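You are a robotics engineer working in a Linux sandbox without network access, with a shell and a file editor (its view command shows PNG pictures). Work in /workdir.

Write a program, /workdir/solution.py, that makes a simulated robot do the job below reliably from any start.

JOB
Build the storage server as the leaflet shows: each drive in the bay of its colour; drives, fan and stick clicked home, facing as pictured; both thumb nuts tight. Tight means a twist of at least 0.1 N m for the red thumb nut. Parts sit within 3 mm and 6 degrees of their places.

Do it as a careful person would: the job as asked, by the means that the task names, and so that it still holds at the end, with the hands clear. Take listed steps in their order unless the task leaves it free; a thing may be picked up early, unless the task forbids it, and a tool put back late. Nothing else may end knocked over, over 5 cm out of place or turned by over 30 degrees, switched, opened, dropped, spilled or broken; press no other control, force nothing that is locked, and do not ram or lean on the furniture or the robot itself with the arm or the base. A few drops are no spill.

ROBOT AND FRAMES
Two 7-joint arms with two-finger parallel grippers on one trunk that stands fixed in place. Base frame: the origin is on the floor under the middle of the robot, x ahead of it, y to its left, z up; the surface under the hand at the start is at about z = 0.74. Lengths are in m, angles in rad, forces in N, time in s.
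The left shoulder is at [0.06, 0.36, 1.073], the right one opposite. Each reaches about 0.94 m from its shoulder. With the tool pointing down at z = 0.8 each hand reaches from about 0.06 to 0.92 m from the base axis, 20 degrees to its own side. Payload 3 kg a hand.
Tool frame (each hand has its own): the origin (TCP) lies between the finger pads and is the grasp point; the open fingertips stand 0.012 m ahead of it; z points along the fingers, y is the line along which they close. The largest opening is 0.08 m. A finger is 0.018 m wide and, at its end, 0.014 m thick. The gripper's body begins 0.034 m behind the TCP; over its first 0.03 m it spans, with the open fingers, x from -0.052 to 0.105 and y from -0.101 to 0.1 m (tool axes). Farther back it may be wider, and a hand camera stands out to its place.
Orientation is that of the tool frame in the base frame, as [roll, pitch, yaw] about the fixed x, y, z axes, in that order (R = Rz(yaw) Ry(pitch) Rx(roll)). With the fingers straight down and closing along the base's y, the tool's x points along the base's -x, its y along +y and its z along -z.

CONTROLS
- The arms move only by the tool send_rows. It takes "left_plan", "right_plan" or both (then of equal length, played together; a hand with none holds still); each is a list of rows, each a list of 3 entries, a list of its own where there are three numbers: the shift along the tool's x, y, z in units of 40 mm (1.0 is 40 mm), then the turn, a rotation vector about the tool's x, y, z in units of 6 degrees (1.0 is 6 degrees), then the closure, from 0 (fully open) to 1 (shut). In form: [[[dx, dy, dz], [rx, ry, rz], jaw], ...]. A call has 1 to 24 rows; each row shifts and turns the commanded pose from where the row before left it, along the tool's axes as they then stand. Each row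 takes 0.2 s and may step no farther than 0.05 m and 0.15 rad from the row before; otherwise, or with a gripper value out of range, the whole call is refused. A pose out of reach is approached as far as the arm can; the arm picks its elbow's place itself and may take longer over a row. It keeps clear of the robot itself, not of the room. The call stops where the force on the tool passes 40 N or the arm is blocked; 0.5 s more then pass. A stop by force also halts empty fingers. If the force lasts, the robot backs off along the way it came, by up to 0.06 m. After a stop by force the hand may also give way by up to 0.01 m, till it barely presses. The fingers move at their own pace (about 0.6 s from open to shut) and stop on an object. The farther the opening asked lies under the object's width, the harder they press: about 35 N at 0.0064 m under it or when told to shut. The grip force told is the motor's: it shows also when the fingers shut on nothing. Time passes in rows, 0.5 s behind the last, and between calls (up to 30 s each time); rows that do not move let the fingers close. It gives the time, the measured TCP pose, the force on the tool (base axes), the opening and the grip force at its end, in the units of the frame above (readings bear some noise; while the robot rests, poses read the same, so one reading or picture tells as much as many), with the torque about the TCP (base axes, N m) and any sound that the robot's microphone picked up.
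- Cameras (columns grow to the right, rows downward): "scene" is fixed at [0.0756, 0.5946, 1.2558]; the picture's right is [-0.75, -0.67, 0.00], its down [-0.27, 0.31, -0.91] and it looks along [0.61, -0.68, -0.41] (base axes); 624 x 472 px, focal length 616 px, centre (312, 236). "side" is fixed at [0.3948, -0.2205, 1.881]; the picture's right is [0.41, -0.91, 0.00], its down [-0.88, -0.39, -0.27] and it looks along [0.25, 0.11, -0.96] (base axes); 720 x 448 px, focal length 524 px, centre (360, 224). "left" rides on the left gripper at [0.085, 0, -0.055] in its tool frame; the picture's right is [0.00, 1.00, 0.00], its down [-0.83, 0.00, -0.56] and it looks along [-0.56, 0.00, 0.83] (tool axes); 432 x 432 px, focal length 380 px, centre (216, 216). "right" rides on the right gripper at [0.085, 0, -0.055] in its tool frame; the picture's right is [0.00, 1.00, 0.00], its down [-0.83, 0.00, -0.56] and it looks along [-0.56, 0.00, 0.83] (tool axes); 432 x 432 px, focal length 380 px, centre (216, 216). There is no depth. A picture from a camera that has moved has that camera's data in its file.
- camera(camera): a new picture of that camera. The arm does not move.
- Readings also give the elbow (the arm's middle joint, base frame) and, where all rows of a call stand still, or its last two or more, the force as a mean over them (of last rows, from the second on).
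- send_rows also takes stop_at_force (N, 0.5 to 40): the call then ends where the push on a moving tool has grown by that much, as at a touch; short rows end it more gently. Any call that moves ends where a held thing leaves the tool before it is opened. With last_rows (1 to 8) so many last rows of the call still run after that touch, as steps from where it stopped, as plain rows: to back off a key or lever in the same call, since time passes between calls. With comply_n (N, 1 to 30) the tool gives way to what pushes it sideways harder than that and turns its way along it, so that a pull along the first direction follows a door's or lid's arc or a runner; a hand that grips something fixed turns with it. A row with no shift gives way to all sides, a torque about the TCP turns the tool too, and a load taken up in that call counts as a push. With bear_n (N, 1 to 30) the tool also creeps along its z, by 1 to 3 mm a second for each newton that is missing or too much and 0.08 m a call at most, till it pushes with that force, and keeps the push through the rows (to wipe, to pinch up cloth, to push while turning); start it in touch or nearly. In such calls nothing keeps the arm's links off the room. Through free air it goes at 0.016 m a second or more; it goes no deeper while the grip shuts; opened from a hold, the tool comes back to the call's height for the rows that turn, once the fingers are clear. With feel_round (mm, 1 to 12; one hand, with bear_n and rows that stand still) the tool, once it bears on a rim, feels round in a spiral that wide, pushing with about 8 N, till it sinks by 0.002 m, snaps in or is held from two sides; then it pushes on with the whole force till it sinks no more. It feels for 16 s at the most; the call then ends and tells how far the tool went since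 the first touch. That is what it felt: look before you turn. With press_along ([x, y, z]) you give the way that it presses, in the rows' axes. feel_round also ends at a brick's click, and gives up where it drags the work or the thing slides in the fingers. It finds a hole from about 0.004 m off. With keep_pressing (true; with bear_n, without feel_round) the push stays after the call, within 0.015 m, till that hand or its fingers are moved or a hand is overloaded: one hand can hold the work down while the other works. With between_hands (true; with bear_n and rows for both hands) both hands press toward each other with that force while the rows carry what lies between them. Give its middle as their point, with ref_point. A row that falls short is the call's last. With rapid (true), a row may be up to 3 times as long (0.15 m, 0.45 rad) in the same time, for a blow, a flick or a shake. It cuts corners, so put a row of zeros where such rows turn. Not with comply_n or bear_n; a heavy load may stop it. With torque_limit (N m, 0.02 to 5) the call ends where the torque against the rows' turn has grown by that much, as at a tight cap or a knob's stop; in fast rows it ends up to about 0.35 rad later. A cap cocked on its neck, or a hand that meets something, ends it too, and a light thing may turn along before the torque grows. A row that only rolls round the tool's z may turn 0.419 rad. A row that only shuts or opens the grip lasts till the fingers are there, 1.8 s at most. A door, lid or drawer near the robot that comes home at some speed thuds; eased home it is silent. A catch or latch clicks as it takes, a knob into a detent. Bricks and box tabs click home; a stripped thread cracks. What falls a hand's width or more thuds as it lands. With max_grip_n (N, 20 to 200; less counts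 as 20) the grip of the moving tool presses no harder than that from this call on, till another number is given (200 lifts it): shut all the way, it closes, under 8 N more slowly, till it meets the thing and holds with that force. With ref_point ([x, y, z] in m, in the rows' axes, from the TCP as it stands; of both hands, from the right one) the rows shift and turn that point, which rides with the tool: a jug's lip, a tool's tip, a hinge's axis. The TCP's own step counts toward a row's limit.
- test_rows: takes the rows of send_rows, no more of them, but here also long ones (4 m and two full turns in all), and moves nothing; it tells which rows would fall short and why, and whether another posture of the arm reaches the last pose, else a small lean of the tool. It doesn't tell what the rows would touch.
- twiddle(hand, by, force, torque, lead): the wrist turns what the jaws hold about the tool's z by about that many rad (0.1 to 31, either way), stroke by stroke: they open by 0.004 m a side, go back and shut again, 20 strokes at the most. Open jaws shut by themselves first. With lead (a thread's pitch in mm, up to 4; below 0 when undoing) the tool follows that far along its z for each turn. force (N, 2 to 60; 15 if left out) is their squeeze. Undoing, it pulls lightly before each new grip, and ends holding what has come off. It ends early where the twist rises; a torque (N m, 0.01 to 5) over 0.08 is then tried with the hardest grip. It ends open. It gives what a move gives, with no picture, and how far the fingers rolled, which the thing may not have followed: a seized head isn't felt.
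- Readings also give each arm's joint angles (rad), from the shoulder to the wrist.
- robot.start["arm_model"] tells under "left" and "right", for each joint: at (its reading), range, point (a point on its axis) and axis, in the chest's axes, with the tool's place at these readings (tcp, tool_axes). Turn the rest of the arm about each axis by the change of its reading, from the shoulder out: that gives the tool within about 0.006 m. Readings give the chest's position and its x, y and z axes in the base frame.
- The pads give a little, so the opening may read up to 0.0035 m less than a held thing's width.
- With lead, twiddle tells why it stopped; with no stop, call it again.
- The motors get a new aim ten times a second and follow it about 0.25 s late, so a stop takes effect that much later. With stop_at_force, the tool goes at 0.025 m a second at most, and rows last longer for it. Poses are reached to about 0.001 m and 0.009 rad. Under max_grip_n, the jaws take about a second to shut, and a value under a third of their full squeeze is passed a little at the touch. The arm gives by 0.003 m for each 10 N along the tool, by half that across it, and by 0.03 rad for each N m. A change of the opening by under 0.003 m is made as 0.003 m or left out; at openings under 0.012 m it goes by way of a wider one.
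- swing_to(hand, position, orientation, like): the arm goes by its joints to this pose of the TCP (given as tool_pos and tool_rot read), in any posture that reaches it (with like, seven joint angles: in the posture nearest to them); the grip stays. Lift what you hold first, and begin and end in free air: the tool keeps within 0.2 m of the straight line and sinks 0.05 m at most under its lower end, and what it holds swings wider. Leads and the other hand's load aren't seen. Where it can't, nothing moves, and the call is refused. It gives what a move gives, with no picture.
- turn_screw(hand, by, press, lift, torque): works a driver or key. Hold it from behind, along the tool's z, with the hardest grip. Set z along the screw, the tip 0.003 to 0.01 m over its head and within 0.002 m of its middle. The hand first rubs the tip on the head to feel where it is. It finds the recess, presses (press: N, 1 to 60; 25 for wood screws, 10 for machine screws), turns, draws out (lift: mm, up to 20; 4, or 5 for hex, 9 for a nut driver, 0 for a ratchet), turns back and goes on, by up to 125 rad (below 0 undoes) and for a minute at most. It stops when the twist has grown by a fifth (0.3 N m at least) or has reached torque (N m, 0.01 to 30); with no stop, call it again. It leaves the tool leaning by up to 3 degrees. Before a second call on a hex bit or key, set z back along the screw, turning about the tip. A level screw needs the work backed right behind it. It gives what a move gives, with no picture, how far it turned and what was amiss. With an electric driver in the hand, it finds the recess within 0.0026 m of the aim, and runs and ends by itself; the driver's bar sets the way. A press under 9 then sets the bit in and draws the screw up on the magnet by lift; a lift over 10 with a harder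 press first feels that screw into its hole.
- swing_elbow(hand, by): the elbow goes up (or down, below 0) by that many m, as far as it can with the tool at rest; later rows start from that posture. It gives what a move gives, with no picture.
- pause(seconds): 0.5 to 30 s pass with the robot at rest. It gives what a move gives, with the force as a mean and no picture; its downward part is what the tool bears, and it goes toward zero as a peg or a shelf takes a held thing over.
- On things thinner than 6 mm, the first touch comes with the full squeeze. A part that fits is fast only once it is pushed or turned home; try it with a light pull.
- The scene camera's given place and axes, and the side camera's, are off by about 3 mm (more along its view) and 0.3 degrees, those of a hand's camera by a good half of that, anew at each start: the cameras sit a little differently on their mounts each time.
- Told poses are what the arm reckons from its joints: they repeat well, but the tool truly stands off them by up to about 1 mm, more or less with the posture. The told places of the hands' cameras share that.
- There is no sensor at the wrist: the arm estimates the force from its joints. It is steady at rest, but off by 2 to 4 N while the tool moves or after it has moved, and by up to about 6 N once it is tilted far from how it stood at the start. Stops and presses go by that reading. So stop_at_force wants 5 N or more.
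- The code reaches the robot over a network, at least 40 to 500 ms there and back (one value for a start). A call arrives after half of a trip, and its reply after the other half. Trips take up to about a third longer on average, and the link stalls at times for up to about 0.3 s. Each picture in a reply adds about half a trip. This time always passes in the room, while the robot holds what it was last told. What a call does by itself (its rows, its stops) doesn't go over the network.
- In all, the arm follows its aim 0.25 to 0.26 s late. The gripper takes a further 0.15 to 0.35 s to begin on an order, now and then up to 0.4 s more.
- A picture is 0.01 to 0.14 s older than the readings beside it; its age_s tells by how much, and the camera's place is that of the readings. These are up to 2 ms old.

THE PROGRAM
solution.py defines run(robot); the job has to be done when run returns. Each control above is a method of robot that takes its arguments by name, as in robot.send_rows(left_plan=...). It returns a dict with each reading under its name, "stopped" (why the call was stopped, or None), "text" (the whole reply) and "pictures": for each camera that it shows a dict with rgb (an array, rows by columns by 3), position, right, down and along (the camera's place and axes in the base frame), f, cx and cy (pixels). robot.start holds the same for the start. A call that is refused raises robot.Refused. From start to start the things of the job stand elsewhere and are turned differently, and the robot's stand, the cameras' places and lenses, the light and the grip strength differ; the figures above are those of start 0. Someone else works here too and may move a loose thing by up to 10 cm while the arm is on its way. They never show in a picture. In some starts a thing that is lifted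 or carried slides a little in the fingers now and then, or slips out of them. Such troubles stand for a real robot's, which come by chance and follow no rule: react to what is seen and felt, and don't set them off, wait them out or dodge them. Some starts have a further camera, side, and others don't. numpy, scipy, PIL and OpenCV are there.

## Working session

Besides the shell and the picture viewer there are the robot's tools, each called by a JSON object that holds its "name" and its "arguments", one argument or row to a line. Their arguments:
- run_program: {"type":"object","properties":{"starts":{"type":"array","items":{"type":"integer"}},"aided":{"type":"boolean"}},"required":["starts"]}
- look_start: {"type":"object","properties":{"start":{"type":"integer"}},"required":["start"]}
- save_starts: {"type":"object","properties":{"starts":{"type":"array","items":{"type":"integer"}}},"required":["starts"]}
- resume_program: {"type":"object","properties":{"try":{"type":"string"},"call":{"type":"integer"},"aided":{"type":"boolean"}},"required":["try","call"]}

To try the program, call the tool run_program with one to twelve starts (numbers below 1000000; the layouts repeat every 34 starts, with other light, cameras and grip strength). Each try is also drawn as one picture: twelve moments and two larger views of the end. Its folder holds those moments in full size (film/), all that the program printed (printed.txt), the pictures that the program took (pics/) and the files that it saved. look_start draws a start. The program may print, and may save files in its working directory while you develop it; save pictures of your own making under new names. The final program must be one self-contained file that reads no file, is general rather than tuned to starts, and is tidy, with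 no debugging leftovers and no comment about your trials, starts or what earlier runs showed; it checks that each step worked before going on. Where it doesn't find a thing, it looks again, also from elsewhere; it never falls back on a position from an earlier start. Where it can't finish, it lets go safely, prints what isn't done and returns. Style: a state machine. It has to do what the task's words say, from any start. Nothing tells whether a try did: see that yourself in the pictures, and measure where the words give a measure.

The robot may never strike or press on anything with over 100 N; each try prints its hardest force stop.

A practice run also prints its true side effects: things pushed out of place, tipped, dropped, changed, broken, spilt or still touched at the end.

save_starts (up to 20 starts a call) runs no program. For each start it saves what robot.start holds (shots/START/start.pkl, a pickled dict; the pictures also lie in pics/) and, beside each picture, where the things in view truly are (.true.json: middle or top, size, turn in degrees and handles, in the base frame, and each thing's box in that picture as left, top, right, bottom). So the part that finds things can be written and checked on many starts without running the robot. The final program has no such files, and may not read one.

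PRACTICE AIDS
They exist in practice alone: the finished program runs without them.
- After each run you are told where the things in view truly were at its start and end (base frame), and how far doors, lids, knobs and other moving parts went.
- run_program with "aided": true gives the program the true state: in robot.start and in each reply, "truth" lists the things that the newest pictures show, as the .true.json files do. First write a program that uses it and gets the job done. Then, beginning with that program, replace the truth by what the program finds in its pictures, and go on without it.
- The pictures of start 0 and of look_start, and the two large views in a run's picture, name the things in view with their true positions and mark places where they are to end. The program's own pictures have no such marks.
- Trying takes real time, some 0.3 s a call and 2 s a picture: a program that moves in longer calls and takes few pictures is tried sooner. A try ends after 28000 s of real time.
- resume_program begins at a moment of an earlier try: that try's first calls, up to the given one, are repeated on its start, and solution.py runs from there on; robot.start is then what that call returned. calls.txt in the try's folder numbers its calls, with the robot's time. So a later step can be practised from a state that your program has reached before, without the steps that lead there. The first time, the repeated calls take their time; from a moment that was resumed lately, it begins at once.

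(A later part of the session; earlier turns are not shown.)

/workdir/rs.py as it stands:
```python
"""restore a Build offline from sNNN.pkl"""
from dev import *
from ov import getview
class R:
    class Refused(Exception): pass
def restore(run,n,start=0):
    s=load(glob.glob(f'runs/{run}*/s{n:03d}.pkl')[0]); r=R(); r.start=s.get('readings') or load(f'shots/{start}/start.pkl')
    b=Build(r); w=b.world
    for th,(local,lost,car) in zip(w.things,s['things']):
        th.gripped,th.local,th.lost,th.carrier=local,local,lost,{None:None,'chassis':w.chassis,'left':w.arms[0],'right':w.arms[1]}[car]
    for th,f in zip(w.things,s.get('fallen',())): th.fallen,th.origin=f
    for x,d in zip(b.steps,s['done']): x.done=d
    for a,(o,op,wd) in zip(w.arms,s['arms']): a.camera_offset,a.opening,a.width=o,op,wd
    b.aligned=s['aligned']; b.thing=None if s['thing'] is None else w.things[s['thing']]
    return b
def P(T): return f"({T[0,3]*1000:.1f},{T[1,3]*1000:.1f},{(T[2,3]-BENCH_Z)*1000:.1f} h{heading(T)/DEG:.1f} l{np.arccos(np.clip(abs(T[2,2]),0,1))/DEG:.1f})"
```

```bash
cd /workdir && cat src/b_arm.py src/z_dev.py h6.py && cat mk.py L.sh
```

```text
# ---------------------------------------------------------------- the arms

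class Trouble(Exception):
    """A step did not work out."""


DOWN = turn(y=np.pi)
CAMERA = shift(0.085, 0, -0.055) @ frame(rotation=np.transpose([[0, 1, 0], [-0.8267, 0, -0.5627], [-0.5627, 0, 0.8267]]))
FULL_OPENING = 0.08
FINGERTIP = 0.012
WRIST = (0, 0, -0.207)
OUT_OF_REACH = "out of reach"


def finger_boxes(opening):
    inner = opening / 2 / MM
    steps = ((9.3, 14.5, -6, 12), (9.5, 17.3, -9, -6), (10, 19.7, -13, -9), (10, 22.6, -18, -13), (10.5, 26.5, -34, -18))
    return Boxes.spanning([[(-half, half), (sign * inner, sign * (inner + thick)), (back, front)]
                           for sign in (-1, 1) for half, thick, back, front in steps])


PALM = Boxes.spanning([[(-22, 22), (-103, 103), (-50, -34)], [(-31, 31), (-103, 103), (-110, -50)],
                       [(-52, -30), (-16, 16), (-83, -45)], [(78, 108), (-16, 16), (-85, -48)],
                       [(30, 90), (-16, 16), (-100, -68)], [(-44, 44), (-44, 44), (-290, -110)]])


def rod(start, end, radius):
    along = unit(end - start)
    across = unit(np.cross(along, UP + 1e-3))
    axes = np.transpose([along, across, np.cross(along, across)])
    return Boxes((start + end) / 2, axes, [np.linalg.norm(end - start) / 2 + radius, radius, radius])


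class Chain:
    """Kinematics of one arm, for many poses at once."""

    def __init__(self, model, chest, side):
        self.rest = np.array(model["at"])
        self.low, self.high = np.transpose(model["range"]) + [[0.08], [-0.08]]
        self.low[3] = 0.75
        self.points = place(chest, model["point"])
        self.axes = unit(np.array(model["axis"])) @ chest[:3, :3].T
        self.tool = chest @ frame(model["tcp"], Rotation.from_matrix(np.transpose(model["tool_axes"])).as_matrix())
        self.sign = 1 if side == "right" else -1

    def forward(self, joints):
        """Tool poses, joint points and joint axes."""
        moved = np.tile(np.eye(4), (len(joints), 1, 1))
        points, axes = [], []
        for point, axis, angle in zip(self.points, self.axes, (joints - self.rest).T):
            points.append(moved[:, :3, :3] @ point + moved[:, :3, 3])
            axes.append(moved[:, :3, :3] @ axis)
            step = np.tile(np.eye(4), (len(joints), 1, 1))
            step[:, :3, :3] = Rotation.from_rotvec(angle[:, None] * axis).as_matrix()
            step[:, :3, 3] = point - step[:, :3, :3] @ point
            moved = moved @ step
        return moved @ self.tool, np.stack(points, 1), np.stack(axes, 1)

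    def bearing(self, pose):
        wrist = place(pose, WRIST) - self.points[0]
        return np.arctan2(wrist[1], wrist[0])

    def split(self, pose):
        """Position, lean from straight down, and spin counted within the last joint's range."""
        axis = np.cross(-UP, pose[:3, 2])
        lean = unit(axis) * np.arctan2(np.linalg.norm(axis), -pose[2, 2])
        middle = self.bearing(pose) + self.sign * np.pi / 4
        spin = middle + wrapped(heading(turn(*-lean) @ pose @ DOWN) - middle)
        return np.r_[pose[:3, 3], lean[:2], spin]

    @staticmethod
    def merge(parts):
        return shift(*parts[:3]) @ turn(*parts[3:5]) @ turn(z=parts[5]) @ DOWN

    def turning(self, start, goal):
        """How far the tool turns from start to goal, the way round that the wrist can."""
        change = self.split(goal) - self.split(start)
        return np.linalg.norm(change[3:5]) + abs(change[5])

    def between(self, start, goal, step):
        """Poses from start to goal, no farther apart than the step."""
        count = int(max(apart(start, goal)[0] / step, self.turning(start, goal) / min(3.5 * step, 0.14))) + 1
        return [self.merge(parts) for parts in np.linspace(self.split(start), self.split(goal), count + 1)[1:]]

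    def solve(self, poses):
        """Joint angles with the elbow up, and a strain that is infinite for poses out of reach."""
        goals = np.array(poses)
        bearing = np.array([self.bearing(pose) for pose in poses])
        spin = np.array([self.split(pose)[5] for pose in poses])
        joints = np.tile([0, 0.4, 0, 1.6, 0, 1.0, 0], (len(goals), 1))
        joints[:, 0], joints[:, 6] = self.sign * bearing, self.sign * (bearing - spin)
        for gain in [0.3] * 14 + [0.0] * 6:
            joints = np.clip(joints, self.low, self.high)
            tools, points, axes = self.forward(joints)
            error = np.c_[goals[:, :3, 3] - tools[:, :3, 3],
                          0.2 * Rotation.from_matrix(goals[:, :3, :3] @ tools[:, :3, :3].transpose(0, 2, 1)).as_rotvec()]
            slope = np.concatenate([np.cross(axes, tools[:, None, :3, 3] - points), 0.2 * axes], axis=2)
            pull = -gain * joints * [0, 0, 1, 0, 0.3, 0, 0]
            rest = error - np.einsum("njk,nj->nk", slope, pull)
            solved = np.linalg.solve(slope.transpose(0, 2, 1) @ slope + 2e-4 * np.eye(6), rest[..., None])
            joints = joints + np.clip(pull + (slope @ solved)[..., 0], -0.4, 0.4)
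        room = np.minimum(joints - self.low, self.high - joints)
        strain = np.exp(-np.maximum(room, 0) / 0.25).sum(1)
        return joints, np.where(np.linalg.norm(error, axis=1) < 1.5 * MM, strain, np.inf)

    def links(self, joints):
        """Boxes round the upper arm, forearm and wrist, for each set of joint angles."""
        tools, points, _ = self.forward(joints)
        return [Boxes.joined([rod(p[1], p[3], 0.065), rod(p[3], p[4], 0.055), rod(p[4], place(tool, WRIST), 0.045)])
                for tool, p in zip(tools, points)]

    def wrist_gaps(self, joints, obstacles):
        """How far the wrist and the fork on its inner side stay from the obstacles."""
        _, points, axes = self.forward(joints)
        inward, back = self.sign * axes[:, 5], unit(points[:, 3] - points[:, 4])
        balls = ((-0.01, 0, 0.052), (0.04, 0, 0.052), (0.085, 0, 0.046), (0.08, 0.07, 0.046), (0.06, 0.13, 0.05), (0.01, 0.19, 0.06))
        return np.min([obstacles.distance(points[:, 4] + aside * inward + behind * back) - radius for aside, behind, radius in balls], 0)


class Link:
    """The robot and its newest readings."""

    def __init__(self, robot):
        self.robot = robot
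        self.readings = dict(robot.start)
        self.clicked = False

    def call(self, control, **arguments):
        try:
            reply = getattr(self.robot, control)(**arguments)
        except self.robot.Refused as refusal:
            raise Trouble(f"{control} was refused: {refusal}") from refusal
        self.readings.update(reply)
        self.clicked |= "snap" in reply["text"]
        return reply


class Arm:
    """One arm: its readings, its room in space and its plain moves."""

    def __init__(self, link, side):
        self.link, self.side = link, side
        start = link.readings
        chest = frame(start["chest position"], np.transpose(start["chest axes"]))
        self.chain = Chain(start["arm_model"][side], chest, side)
        self.opening = min(self.gap, FULL_OPENING)
        self.camera_offset = None
        self.exact = None
        self.width = 0.0
        self.way_out = UP

    def reading(self, name):
        return np.array(self.link.readings[f"{self.side}_{name}"], float)

    @property
    def pose(self):
        """The tool's pose: as the newest picture tells it, which is the finer measure, until the arm moves."""
        if self.exact is not None:
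            return self.exact
        return frame(self.reading("tool_pos"), Rotation.from_euler("xyz", self.reading("tool_rot")).as_matrix())

    @property
    def gap(self):
        return float(self.reading("finger_gap"))

    @property
    def empty(self):
        """Whether the jaws have shut farther than the thing that they held would let them."""
        return self.gap < max(self.width - 4 * MM, 0.4 * self.width)

    @property
    def wandered(self):
        """How far the upper arm has rolled away from the posture with the elbow up, for which paths are planned."""
        return abs(self.reading("joint angles")[2] - self.chain.solve([self.pose])[0][0, 2])

    def hand(self, opening=None):
        """Boxes round the hand, in the tool frame."""
        return Boxes.joined([PALM, finger_boxes(self.gap if opening is None else opening)])

    def body(self):
        return Boxes.joined([self.hand().at(self.pose), *self.chain.links(self.reading("joint angles")[None])])

    def send(self, steps, **options):
        """Sends steps given in the tool frame, and returns the reply."""
        closure = float(np.clip(1 - self.opening / FULL_OPENING, 0, 1))
        rows = [[(step[:3] / 0.04).tolist(), (step[3:] / (6 * DEG)).tolist(), closure] for step in map(untwist, steps)]
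        self.exact = None
        return self.link.call("send_rows", **{f"{self.side}_plan": rows}, **options)

    def follow(self, poses, **options):
        """Runs through the poses, and returns why it was stopped, if it was."""
        steps = [inverse(a) @ b for a, b in zip([self.pose, *poses], poses)]
        for first in range(0, len(steps), 24):
            stopped = self.send(steps[first:first + 24], **options)["stopped"]
            if stopped:
                return stopped
            if apart(self.pose, poses[:first + 24][-1])[0] > 0.02:
                return OUT_OF_REACH
        return None

    def creep(self, corners, force):
        """Goes slowly from corner to corner, and stops where the push grows by this force."""
        corners = [self.pose, *corners]
        return self.follow([pose for a, b in zip(corners, corners[1:]) for pose in self.chain.between(a, b, 2 * MM) + [b]], stop_at_force=force)

    def straighten(self):
        """Swings into the posture with the elbow up. The hand must be in free air."""
        position, orientation, like = self.reading("tool_pos"), self.reading("tool_rot"), self.chain.solve([self.pose])[0][0]
        self.exact = None
        self.link.call("swing_to", hand=self.side, position=position.tolist(), orientation=orientation.tolist(), like=like.tolist())

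    def set_opening(self, opening, **options):
        self.opening = opening
        return self.send([np.eye(4)] * 2, **options)


# ================================================================ development hooks (not part of the final program)
import pickle, time, re, traceback
np.set_printoptions(precision=1, suppress=True, linewidth=200)
_log = None
_B = None
_n = [0]; _n0 = [0]; _t0 = time.time()
def log(*a):
    _log.write(' '.join(map(str, a)) + '\n'); _log.flush()
def _p(T):
    return f"({T[0,3]*1000:.1f},{T[1,3]*1000:.1f},{(T[2,3]-BENCH_Z)*1000:.1f} h{heading(T)/DEG:.1f} l{np.arccos(np.clip(abs(T[2,2]),0,1))/DEG:.1f})"
def _d(A, B):
    s = untwist(inverse(A) @ B); return f"{s[:3]*1000}{s[3:]/DEG}"
_call = Link.call
def _c(self, control, **k):
    if _n[0] - _n0[0] > CAP or time.time() - _t0 > 7000: raise RuntimeError('development cap')
    r = _call(self, control, **k); _n[0] += 1
    side = k.get('hand') or k.get('camera') or ('left' if 'left_plan' in k else 'right')
    extra = ' | '.join(l for l in r['text'].split('\n') if l.strip() and 'mean force' not in l and 'stops so far' not in l and not re.match(r'(t|left_\w+|right_\w+|\w+ angles|chest \w+|truth|\w+ joints allow.*?):', l))
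    if control != 'camera':
        opt = {a: b for a, b in k.items() if 'plan' not in a and a != 'hand'}
        n = len(k.get(side + '_plan', ()))
        P = np.array(r[side + '_tool_pos']) * 1000 - [0, 0, 740]
        log(f"   #{_n[0]} t{r['t']:.0f} {side[0]} {control if control!='send_rows' else n} {opt or ''} p{P} F{np.array(r[side+'_force'])} gap{r[side+'_finger_gap']*1000:.1f}/{r[side+'_finger_force']:.0f}", extra[:400])
    else:
        self.pic = r['pictures'][side]
    if 'truth' in r: self.truth = r['truth']
    return r
Link.call = _c
_pic = World.picture
def _picture(self, arm):
    v = _pic(self, arm); v.n = _n[0]
    pickle.dump(dict(pic=self.link.pic, camera=v.camera, blockers=(v.blockers.centre, v.blockers.axes, v.blockers.half), tool=arm.pose, side=arm.side, gap=arm.gap,
                     things=[(t.name, t.pose, t.lost) for t in self.things], truth=getattr(self.link, 'truth', None)), open(f'v{_n[0]:03d}.pkl', 'wb'))
    log(f"   #{_n[0]} picture {arm.side}")
    return v
World.picture = _picture
_bf = best_fit
def best_fit(shape, guesses, *a, **k):
    p, m = _bf(shape, guesses, *a, **k); _marks.append(round(m, 2)); return p, m
_marks = []
def _wrap(name):
    f = getattr(World, name)
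    def g(self, thing, views, *a, **k):
        before = thing.pose; _marks.clear(); t = time.time(); r = f(self, thing, views, *a, **k)
        log(f"      {name} {thing.name} {r if isinstance(r,bool) else round(r,2)} {_marks or ''} {_p(thing.pose)} d{_d(before, thing.pose) if apart(before,thing.pose)[0]<0.3 else ''} {time.time()-t:.1f}s")
        return r
    setattr(World, name, g)
for _name in ('locate', 'refine', 'gauge'): _wrap(_name)
def _state(s):
    f = getattr(Build, s)
    def g(self):
        log(f"{s.upper()} {self.thing.name if self.thing and s not in ('choose','survey','slide') else ''}"); t = time.time()
        if STOP and STOP(self, s): return State.DONE
        if s == 'choose':
            pickle.dump(dict(things=[(t.local, t.lost, None if t.carrier is None else getattr(t.carrier, 'side', 'chassis')) for t in self.world.things],
                             fallen=[(t.fallen, t.origin) for t in self.world.things], done=[x.done for x in self.steps], aligned=self.aligned, arms=[(a.camera_offset, a.opening, a.width) for a in self.world.arms],
                             model=self.link.readings['arm_model'], readings={k: v for k, v in self.link.readings.items() if k not in ('pictures','truth')}, thing=self.thing and self.world.things.index(self.thing)), open(f's{_n[0]:03d}.pkl', 'wb'))
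        try: r = f(self)
        except Trouble as e:
            log('TROUBLE', e); raise
        if s == 'choose' and r in (State.PICK, State.CARRY, State.HAND_OVER):
            c = self.plan
            log(f"   plan {self.thing.name} {'seat' if c.final else 'relay'} {c.first.arm.side} cost{c.first.cost:.2f} tool{_p(self.thing.pose@c.first.grip.pose)} goal{c.goal is not None and _p(c.goal)}", f"via {_p(c.meeting)} tool{_p(c.meeting@c.second.grip.pose)}" if c.second else '', f'{time.time()-t:.1f}s')
        return r
    setattr(Build, s, g)
for _s in State:
    if hasattr(Build, _s.name.lower()): _state(_s.name.lower())
def run(robot):
    global _log, _B
    _log = open('log.txt', 'w'); t = time.time()
    saved = pickle.loads(RESUME) if RESUME else None
    if saved and 'arm_model' not in robot.start: robot.start['arm_model'] = saved['model']
    _B = b = Build(robot)
    if saved:
        _n0[0] = _n[0] = saved['n']; w = b.world
        for th, (local, lost, car) in zip(w.things, saved['things']):
            th.local, th.lost, th.carrier = local, lost, {None: None, 'chassis': w.chassis, 'left': w.arms[0], 'right': w.arms[1]}[car]
        for th, f in zip(w.things, saved.get('fallen', ())): th.fallen, th.origin = f
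        for x, d in zip(b.steps, saved['done']): x.done = d
        if b.steps[8].done: w.merge_lid()
        for a, (o, op, wd) in zip(w.arms, saved['arms']): a.camera_offset, a.opening, a.width = o, op, wd
        b.aligned = saved['aligned']; b.thing = None if saved['thing'] is None else w.things[saved['thing']]
        _sv = Build.survey
        def once(self):
            Build.survey = _sv; return State.CHOOSE
        Build.survey = once
    try: b.run()
    except Exception:
        log(traceback.format_exc()); print(traceback.format_exc()[-600:])
    log(f"END done={sum(x.done for x in b.steps)} real {time.time()-t:.0f}s cpu {time.process_time():.0f}s sim {b.link.readings['t']:.0f}s")

import zlib
ODDS = dict(drive=0.35, filter=0.8, fan=0.4, panel=0.0, lid=0.15, nut=0.5, stick=0.75)
_rng = [None]; _due = [None]; _had = set()
_pk = Build.pick
def _pick(self):
    if _rng[0] is None: _rng[0] = np.random.default_rng(zlib.crc32(np.asarray(self.link.robot.start['left_tool_pos']).tobytes()) + 1)
    r = _pk(self); th = self.thing; _due[0] = None
    if th.carrier is not None and self.plan.final and not self.plan.first.grip.snug and id(th) not in _had:
        _had.add(id(th))
        if _rng[0].random() < ODDS[th.name.split()[-1]] and not th.fallen: _due[0] = (self.link.readings['t'] + _rng[0].uniform(1, 9), th)
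    return r
Build.pick = _pick
_ins = Build.insert
def _insert(self):
    _due[0] = None; return _ins(self)
Build.insert = _insert
_ch = Build.choose
def _choose(self):
    w = self.world
    if self.effort > 55 and not any(map(w.load, w.arms)):
        bad = [t for t in w.parts if t.carrier is None and (t.lost or t.fallen) and t in w.things and id(t) not in _gone]
        for t in bad[:1]:
            log('GAVEUP', t.name, t.lost, _p(t.pose)); _gone.add(id(t)); self.effort = 0
            st = next(s for s in self.steps if t in s.things and not s.done); st.done = True
            if len(st.things) > 1:
                for s in self.steps:
                    if t in s.things: s.things = [x for x in s.things if x is not t] or s.things
            if t.lost: t.put(shift(3, 0, 0))
    return _ch(self)
_gone = set()
Build.choose = _choose
_send = Arm.send
def _snd(self, steps, **o):
    due = _due[0]
    if due and due[1].carrier is self:
        k = max(int((due[0] - self.link.readings['t']) / 0.2), 0)
        if k < len(steps):
            _due[0] = None; op = self.opening
            if k: _send(self, steps[:k], **o)
            log('DROP', due[1].name, _p(due[1].pose))
            self.opening = min(self.width + 0.008, 0.08); _send(self, steps[k:k + 2] + [np.eye(4)] * 6)
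            self.opening = op; r = dict(_send(self, [np.eye(4)] * 3)); r['stopped'] = 'it slipped'
            return r
    return _send(self, steps, **o)
Arm.send = _snd
"""mk.py [final] [stop=EXPR] [resume=DIR:N] [hook=FILE]"""
import sys,glob,pickle
a=dict(x.split('=',1) if '=' in x else (x,1) for x in sys.argv[1:])
src=''.join(open(f).read() for f in sorted(glob.glob('/workdir/src/[a-y]_*.py')))
if 'final' not in a:
    src+=open('/workdir/src/z_dev.py').read()
    src+=f"STOP = {'lambda b, s: '+a['stop'] if 'stop' in a else None}\n"
    src+=f"CAP = {a.get('cap',800)}\n"
    r=None
    if 'resume' in a:
        d,n=a['resume'].split(':'); r=pickle.load(open(f'/workdir/runs/{d}/s{int(n):03d}.pkl','rb')); r['n']=int(n)
        r=pickle.dumps(r)
    src+=f"RESUME = {r!r}\n"
    if 'hook' in a: src+=open(a['hook']).read()
compile(src,'s','exec'); open('/workdir/solution.py','w').write(src); print(len(src.split('\n')),'lines')
#!/bin/bash
# L.sh RUN LINEFROM LINETO [width]
sed -n "$2,$3p" runs/$1*/log.txt | sed "s/{'stop_at_force': \([0-9]*\)}/f\1/; s/stopped in row \([0-9]*\) ([a-z]* hand): the force on the tool ch[a-z]* by/STOP\1/; s/ as much as was asked.*got//; s/; the commanded pose is now the measured one//; s/, 'press_along': \[[^]]*\]//; s/ [0-9.]*s$//; s/|\? \?hardest press of base, trunk or arm so far: [0-9]* N//; s/  */ /g; s/\[ /[/g" | grep -v "picture [lr]" | cut -c1-${4:-170}
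```

```bash
cd /workdir && ls runs | tail -14 && python drops.py '040*' | cut -c1-190 && ./L.sh 040*1086 96 175 150
```

```text
039_start1084
039_start1085
040_start1086
040_start1087
040_start1088
040_start1089
040_start1090
040_start1091
040_start1092
040_start1093
040_start1094
040_start1095
040_start1096
040_start1097
1086 96 drive 718,-42,93 > 751,-31,31 h-179 l88 d d d d d GAVEUP
1086 415 filter 668,-41,79 > 666,-41,42 h-90 l1 s ok
1087 169 drive 615,-141,93 > 612,-141,29 h-86 l1 s ok
1087 333 fan 753,-156,29 > 752,-163,15 h-61 l88 r+ r+ s+ s ok
1087 469 filter 611,-40,79 > 607,-40,28 h-85 l2 s ok
1088 310 filter 752,106,55 > 854,15,4 h16 l89 !noway GAVEUP
1089 113 drive 701,27,113 > 658,19,36 h-87 l89 r s ok
1089 249 drive 725,-21,93 > 825,-62,8 h-179 l89 !noway GAVEUP
1089 436 fan 709,57,56 > - !nf GAVEUP
1090 202 drive 698,136,92 > 699,118,0 h-89 l0 s ok
1090 314 drive 703,210,93 > 707,227,4 h-92 l0 s ok
1090 473 filter 628,55,79 > 563,55,94 h-90 l68 s+ s+ s ok
1091 119 drive natural > 638,237,7 h-90 l32 s !is stuck s ok
1091 209 drive 618,105,55 > 610,112,11 h-90 l6 s ok
1091 447 filter natural > 871,191,0 h-90 l0 s !is stuck s ok
1092 76 nut natural > 563,-206,0 h-90 l0 r r ?
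1092 222 drive 614,-194,93 > 613,-194,28 h-95 l0 s ok
1094 355 fan 704,-171,32 > 736,-184,13 h29 l89 r+ r s ok
1094 482 filter 713,286,55 > 713,273,4 h-90 l0 s ok
1095 139 drive 698,198,130 > 879,-164,8 h-46 l89 d s ok
1095 221 drive 618,106,54 > 629,95,4 h-90 l0 s ok
1095 288 drive 680,225,100 > 696,215,38 h-85 l88 d d d s+ s ok
1095 406 drive 656,1,83 > 650,-32,33 h-93 l10 s s s ok
1096 332 filter 677,149,60 > 730,143,40 h-90 l89 s+ s ok
1097 122 drive 721,16,93 > 809,-39,8 h-170 l89 s+ s ok
1097 211 drive 717,63,68 > 730,53,10 h-65 l73 s+ s ok
1097 370 fan natural > 881,342,12 h50 l89 r+ s+ s ok
1097 603 lid 806,-370,27 > 807,-356,0 h-100 l0 s ok
 #54 t173 l 3 p[701.9 -58.5 180.7] F[0.8 1.3 -1.2] gap61.9/0 
TROUBLE the blue drive slipped out
RECOVER blue drive
 #55 t174 l 2 p[701.8 -58.5 180.7] F[0.5 1.3 -1.3] gap74.1/0 
 #56 t176 l 3 p[701.9 -58.6 189.4] F[-0.2 1.9 -3. ] gap74.1/0 
CHOOSE 
SURVEY 
 #57 t181 l 24 p[637.1 116.2 284.5] F[1.6 0.9 -1.4] gap80.1/0 
 #58 t187 l 24 p[568.4 297.9 381.7] F[1.4 2.6 -0.3] gap80.1/0 
 #59 t189 l 7 p[548.9 351.2 411.2] F[0.9 1.4 -0.2] gap80.1/0 
 #61 t191 l 9 p[547.6 90.5 410.9] F[0. 3.3 0.3] gap80.1/0 
 #63 t197 l 24 p[485.5 349.4 390.2] F[0.6 1.2 -0.3] gap80.1/0 
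 #64 t200 l 14 p[449.1 500.6 377.4] F[0.3 -0.5 -0.9] gap80.1/0 
 #65 t202 l swing_to {'position': [0.4491, 0.5006, 1.1174], 'orientation': [-3.14, 0.005, -3.138], 'like': [-0.347914790560318, -0.44549944912411504, 
 #66 t207 r 24 p[511. -278.7 398.4] F[1.9 -3.8 1.2] gap80.1/0 
 #67 t211 r 14 p[546.9 -150. 409.6] F[1.7 -4.6 1.2] gap80.1/0 
 #69 t213 r 8 p[578.2 -364. 410.8] F[0.5 -0.7 0.9] gap80.1/0 
 locate blue drive True [0.2, 0.35, 0.25, 0.29, 0.22, 0.34, 0.32, 0.17, 0.38, 0.0, 0.35, 0.77] (751.3,-31.7,31.9 h-179.3 l88.4) d[-26.9 49.5 -61.9][-3
CHOOSE 
DRAG blue drive
 #71 t243 r 24 p[696. -169.8 257.2] F[0.3 -2.9 3.4] gap0.0/23 
 #72 t246 r 11 p[750.1 -81.1 186.8] F[1.6 -2.1 2.4] gap0.0/22 
 #73 t252 r 13 f8 p[751.3 -81.6 61.3] F[1.8 -3.5 6.2] gap0.0/23 
 #74 t253 r 8 f6 p[752.1 -82. 60.7] F[2.2 -3.4 2.1] gap0.0/22 STOP3
 #75 t256 r 10 f25 p[752.4 -119.7 60.5] F[5. 1.9 6. ] gap0.0/23 
 #76 t259 r 12 p[751.4 -121.7 184. ] F[2. -2. -1.4] gap0.0/22 
 locate blue drive True [0.22, 0.42, 0.36, 0.43, 0.42, 0.53, 0.41, 0.21, 0.19, 0.0, 0.33] (732.3,-234.5,32.6 h-1.1 l85.5) d[14.1 -9.5 165.4][55.7 170.
CHOOSE 
DRAG blue drive
 #78 t266 r 4 p[733.4 -184.2 186. ] F[3. -0.7 -0.2] gap0.0/22 
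 #79 t271 r 11 f8 p[734. -184.7 83.3] F[1. -2.5 2.6] gap0.0/22 
 #80 t274 r 9 f6 p[734. -185. 69.6] F[2.6 -2.2 1.8] gap0.0/22 
 #81 t276 r 10 f25 p[773.9 -184.9 66.7] F[0.9 -2.3 0.9] gap0.0/22 
 #82 t279 r 12 p[773.8 -185. 186.5] F[2.6 -2.4 -0.5] gap0.0/23 
 locate blue drive False [0.06, 0.29, 0.34, 0.43, 0.28, 0.49, 0.21, 0.18, 0.42, 0.0, 0.41] (772.2,-234.4,32.6 h-1.1 l85.5) d[0. 0. 0.][0. 0. 0.]
CHOOSE 
SURVEY 
 #84 t288 r 17 p[451.8 -500.3 380.9] F[1.9 -2.5 -0.7] gap0.0/22 
 #85 t294 l 24 p[511.5 342.2 399.4] F[0.1 1.4 0.3] gap80.1/0 
 #86 t297 l 14 p[547.3 249.5 411.3] F[1.1 2.8 0.4] gap80.1/0 
 #88 t300 l 9 p[546.4 -9.6 413.1] F[0.3 3.2 0.4] gap80.1/0 
 #90 t305 l 24 p[485.4 313.3 392.8] F[-0.4 2.1 0.6] gap80.1/0 
 #91 t308 l 14 p[450.1 501.1 379.5] F[0.1 0.8 0.9] gap80.1/0 
 #92 t314 r 24 p[511.8 -342.5 401.2] F[0.7 -2.7 1.6] gap80.1/0 
 #93 t317 r 14 p[547.6 -251.3 412.6] F[0.6 -3.1 2. ] gap80.1/0 
 #95 t320 r 8 p[578.4 -464.1 411.6] F[1.9 -1.5 0. ] gap80.1/0 
 locate blue drive True [0.23, 0.39, 0.23, 0.36, 0.36, 0.31, 0.3, 0.37, 0.18, 0.0, 0.24, 0.79] (752.2,-46.5,35.3 h178.6 l89.3) d[-22.6 -22.1 186.4][-5
CHOOSE 
DRAG blue drive
 #97 t350 r 24 p[490.5 -488.7 389.3] F[2. -0.6 3.7] gap0.0/22 
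 #98 t353 r 11 p[449.5 -499.4 378.6] F[3.1 -2.6 1. ] gap0.0/22 
 #99 t357 r 18 p[751.9 -97.3 185.9] F[1. -3.3 0.1] gap0.0/23 
 #100 t363 r 13 f8 p[751.9 -96.4 62.5] F[-0.3 -1.7 2.9] gap0.0/22 
 #101 t365 r 9 f6 p[752.8 -96.2 60.3] F[0.9 -1.6 2.6] gap0.0/22 STOP4
 #102 t367 r 9 f25 p[753. -134.5 60.5] F[7.2 3. 3.3] gap0.0/22 
 #103 t370 r 12 p[752.2 -135.9 184. ] F[1.1 -3. -0.7] gap0.0/22 
 locate blue drive False [0.23, 0.31, 0.38, 0.43, 0.34, 0.5, 0.39, 0.2, 0.14, 0.0, 0.36] (752.4,-84.8,35.3 h178.6 l89.3) d[0. 0. 0.][0. 0. 0.]
CHOOSE 
SURVEY 
 #105 t379 r 19 p[448.7 -499.1 380.3] F[1.5 -1.5 0.4] gap0.0/22 
 #106 t384 l 24 p[511.2 374. 431.8] F[-0.4 1.3 -1.9] gap80.1/0 
 #107 t388 l 14 p[547.2 300. 461. ] F[-0.9 1.7 0.7] gap80.1/0 
 #109 t390 l 9 p[547.5 39.7 461.2] F[0.1 2.4 0.4] gap80.1/0 
 #111 t396 l 24 p[486. 331.4 409.5] F[-0.6 0.5 1.2] gap80.1/0 
 #112 t399 l 14 p[450.2 501.3 380.9] F[0.1 -1.3 0.2] gap80.1/0 
 #113 t405 r 24 p[510.7 -309.1 430.4] F[2. -3.8 -0.1] gap80.1/0 
 #114 t408 r 14 p[547.3 -199.4 461.5] F[1.9 -3.2 0.5] gap80.1/0 
```

```bash
cd /workdir && ls runs/040_start1086 | head -30; cat t68.py; cat ov.py | head -40; grep -n "locate blue" runs/040_start1086/log.txt | cut -c1-200; cat runs/040_start1086/printed.txt | tail -20
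```

```text
calls.txt
film
film.png
log.txt
pics
printed.txt
s013.pkl
s031.pkl
s041.pkl
s056.pkl
s070.pkl
s077.pkl
s083.pkl
s096.pkl
s104.pkl
s117.pkl
s123.pkl
s129.pkl
s148.pkl
s168.pkl
s186.pkl
s208.pkl
s220.pkl
s231.pkl
s251.pkl
s267.pkl
s279.pkl
s302.pkl
s325.pkl
s348.pkl
"""t68.py RUN:N ... : crops of the fallen things in the last views, with overlay"""
from rs import *
ims=[]
for a in sys.argv[1:]:
    run,n=a.split(':')[:2]; run=glob.glob(f'runs/{run}*')[0][5:]; fs=sorted(glob.glob(f'runs/{run}/s*.pkl')); n=int(fs[int(n)][-7:-4]) if n[0]=='-' else int(n)
    b=restore(run,n); w=b.world
    for th in w.things:
        if th.fallen and th.carrier is None and (len(a.split(':'))<3 or a.split(':')[2] in th.name):
            c=th.shape.middle(th.pose)[:3,3]; best=[]
            for f in [f for f in sorted(glob.glob(f'runs/{run}/v*.pkl')) if int(f[-7:-4])<=n][-4:]:
                v=getview(run,f[-7:-4]); px,d=v.project(c); best.append((np.abs(px-[216,180]).max(),f,v,px,d))
            _,f,v,px,d=min(best,key=lambda e:e[0]); r=int(min(0.11*380/d,200)); s=400/(2*r)
            im=overlay(v,[(th.shape,th.pose)],s); x,y=(np.clip(px,r,432-r)*s).astype(int)
            im=cv2.resize(im[max(y-200,0):y+200,max(x-200,0):x+200],(400,400)); cv2.putText(im,f"{run[-4:]} {n} {th.name}",(2,14),0,0.5,(0,0,255),1); ims.append(im)
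mont(ims,min(4,len(ims)),'tmp/a.png')
"""ov.py RUN N[,N..] name [scale] : overlay of the believed pose after that picture"""
from dev import *
def getview(run,n):
    d=load(f'runs/{run}/v{int(n):03d}.pkl'); v=View(d['pic'],d['camera'],Boxes(*d['blockers'])); v.rgb=d['pic']['rgb']; v.d=d; return v
class _R:
    class Refused(Exception): pass
def world(d):
    r=_R(); r.start=load('shots/0/start.pkl'); w=World(Link(r))
    for t,(n,p,l) in zip(w.things,d['things']): t.local,t.lost=p,l
    return w
if __name__=='__main__':
    ims=[]
    for n in sys.argv[2].split(','):
        v=getview(sys.argv[1],n); w=world(v.d)
        names=sys.argv[3].split(',') if len(sys.argv)>3 else []
        items=[(t.shape,t.pose) for t in w.things if not t.lost and any(k in t.name for k in names)]
        ims.append(overlay(v,items,float(sys.argv[4]) if len(sys.argv)>4 else 2))
    mont(ims,min(len(ims),int(sys.argv[5]) if len(sys.argv)>5 else 2),"tmp/a.png")
20:      locate blue drive True [0.0, 0.71] (661.2,158.9,4.4 h-89.9 l0.9) d 5.1s
84:      locate blue drive True [0.69] (660.1,157.9,4.1 h-90.1 l0.2) d[ 1.  -1.1 -0.2][-0.7 -0.9 -0.3] 0.1s
87:      locate blue drive True [0.71] (660.0,158.0,4.1 h-89.9 l0.2) d[-0.1 -0.1  0. ][-0.   0.2  0.2] 0.2s
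117:      locate blue drive True [0.2, 0.35, 0.25, 0.29, 0.22, 0.34, 0.32, 0.17, 0.38, 0.0, 0.35, 0.77] (751.3,-31.7,31.9 h-179.3 l88.4) d[-26.9  49.5 -61.9][-32.1  84.1 -34.4] 28.4s
127:      locate blue drive True [0.22, 0.42, 0.36, 0.43, 0.42, 0.53, 0.41, 0.21, 0.19, 0.0, 0.33] (732.3,-234.5,32.6 h-1.1 l85.5) d[ 14.1  -9.5 165.4][ 55.7 170.6   4.7] 10.7s
136:      locate blue drive False [0.06, 0.29, 0.34, 0.43, 0.28, 0.49, 0.21, 0.18, 0.42, 0.0, 0.41] (772.2,-234.4,32.6 h-1.1 l85.5) d[0. 0. 0.][0. 0. 0.] 10.0s
152:      locate blue drive True [0.23, 0.39, 0.23, 0.36, 0.36, 0.31, 0.3, 0.37, 0.18, 0.0, 0.24, 0.79] (752.2,-46.5,35.3 h178.6 l89.3) d[-22.6 -22.1 186.4][ -57.1 -169.1   -8.2] 32.7s
163:      locate blue drive False [0.23, 0.31, 0.38, 0.43, 0.34, 0.5, 0.39, 0.2, 0.14, 0.0, 0.36] (752.4,-84.8,35.3 h178.6 l89.3) d[0. 0. 0.][0. 0. 0.] 4.7s
179:      locate blue drive True [0.31, 0.32, 0.23, 0.35, 0.24, 0.34, 0.32, 0.21, 0.48, 0.0, 0.35, 0.77] (755.6,-62.5,31.2 h-179.8 l89.1) d[  1.3   5.1 -22.3][ 1.3 -1.   2.4] 20.6s
188:      locate blue drive True [0.69, 0.35, 0.47, 0.6, 0.37, 0.22, 0.34, 0.0, 0.23, 0.0, 0.38] (767.2,-94.1,22.5 h-179.5 l89.7) d[-0.4 14.1 -6.9][-1.   0.1 15.2] 3.6s
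197:      locate blue drive True [0.18, 0.41, 0.48, 0.81, 0.45, 0.4, 0.33, 0.31, 0.57, 0.26, 0.38] (770.7,-93.6,7.7 h-13.4 l90.0) d[ 11.9   9.  -40.5][ 0.6  0.4 24.1] 4.4s
CARRY: the blue drive slipped out
CARRY: the dust filter slipped out
^^^^^^^^^^^^^^^^^^^^^^^^
  File "solution.py", line 1287, in locate
    match = best_fit(thing.shape, guesses, views, others, depths, rank == 0, thing.fallen)
  File "solution.py", line 2336, in best_fit
    p, m = _bf(shape, guesses, *a, **k); _marks.append(round(m, 2)); return p, m
           ~~~^^^^^^^^^^^^^^^^^^^^^^^^^
  File "solution.py", line 795, in best_fit
    results.append((pose, float(np.sqrt(likeness(pose) * share)) - 0.05 * askew))
                                                                   ~~~~~^~~~~~~
TypeError: unsupported operand type(s) for *: 'float' and 'NoneType'
```

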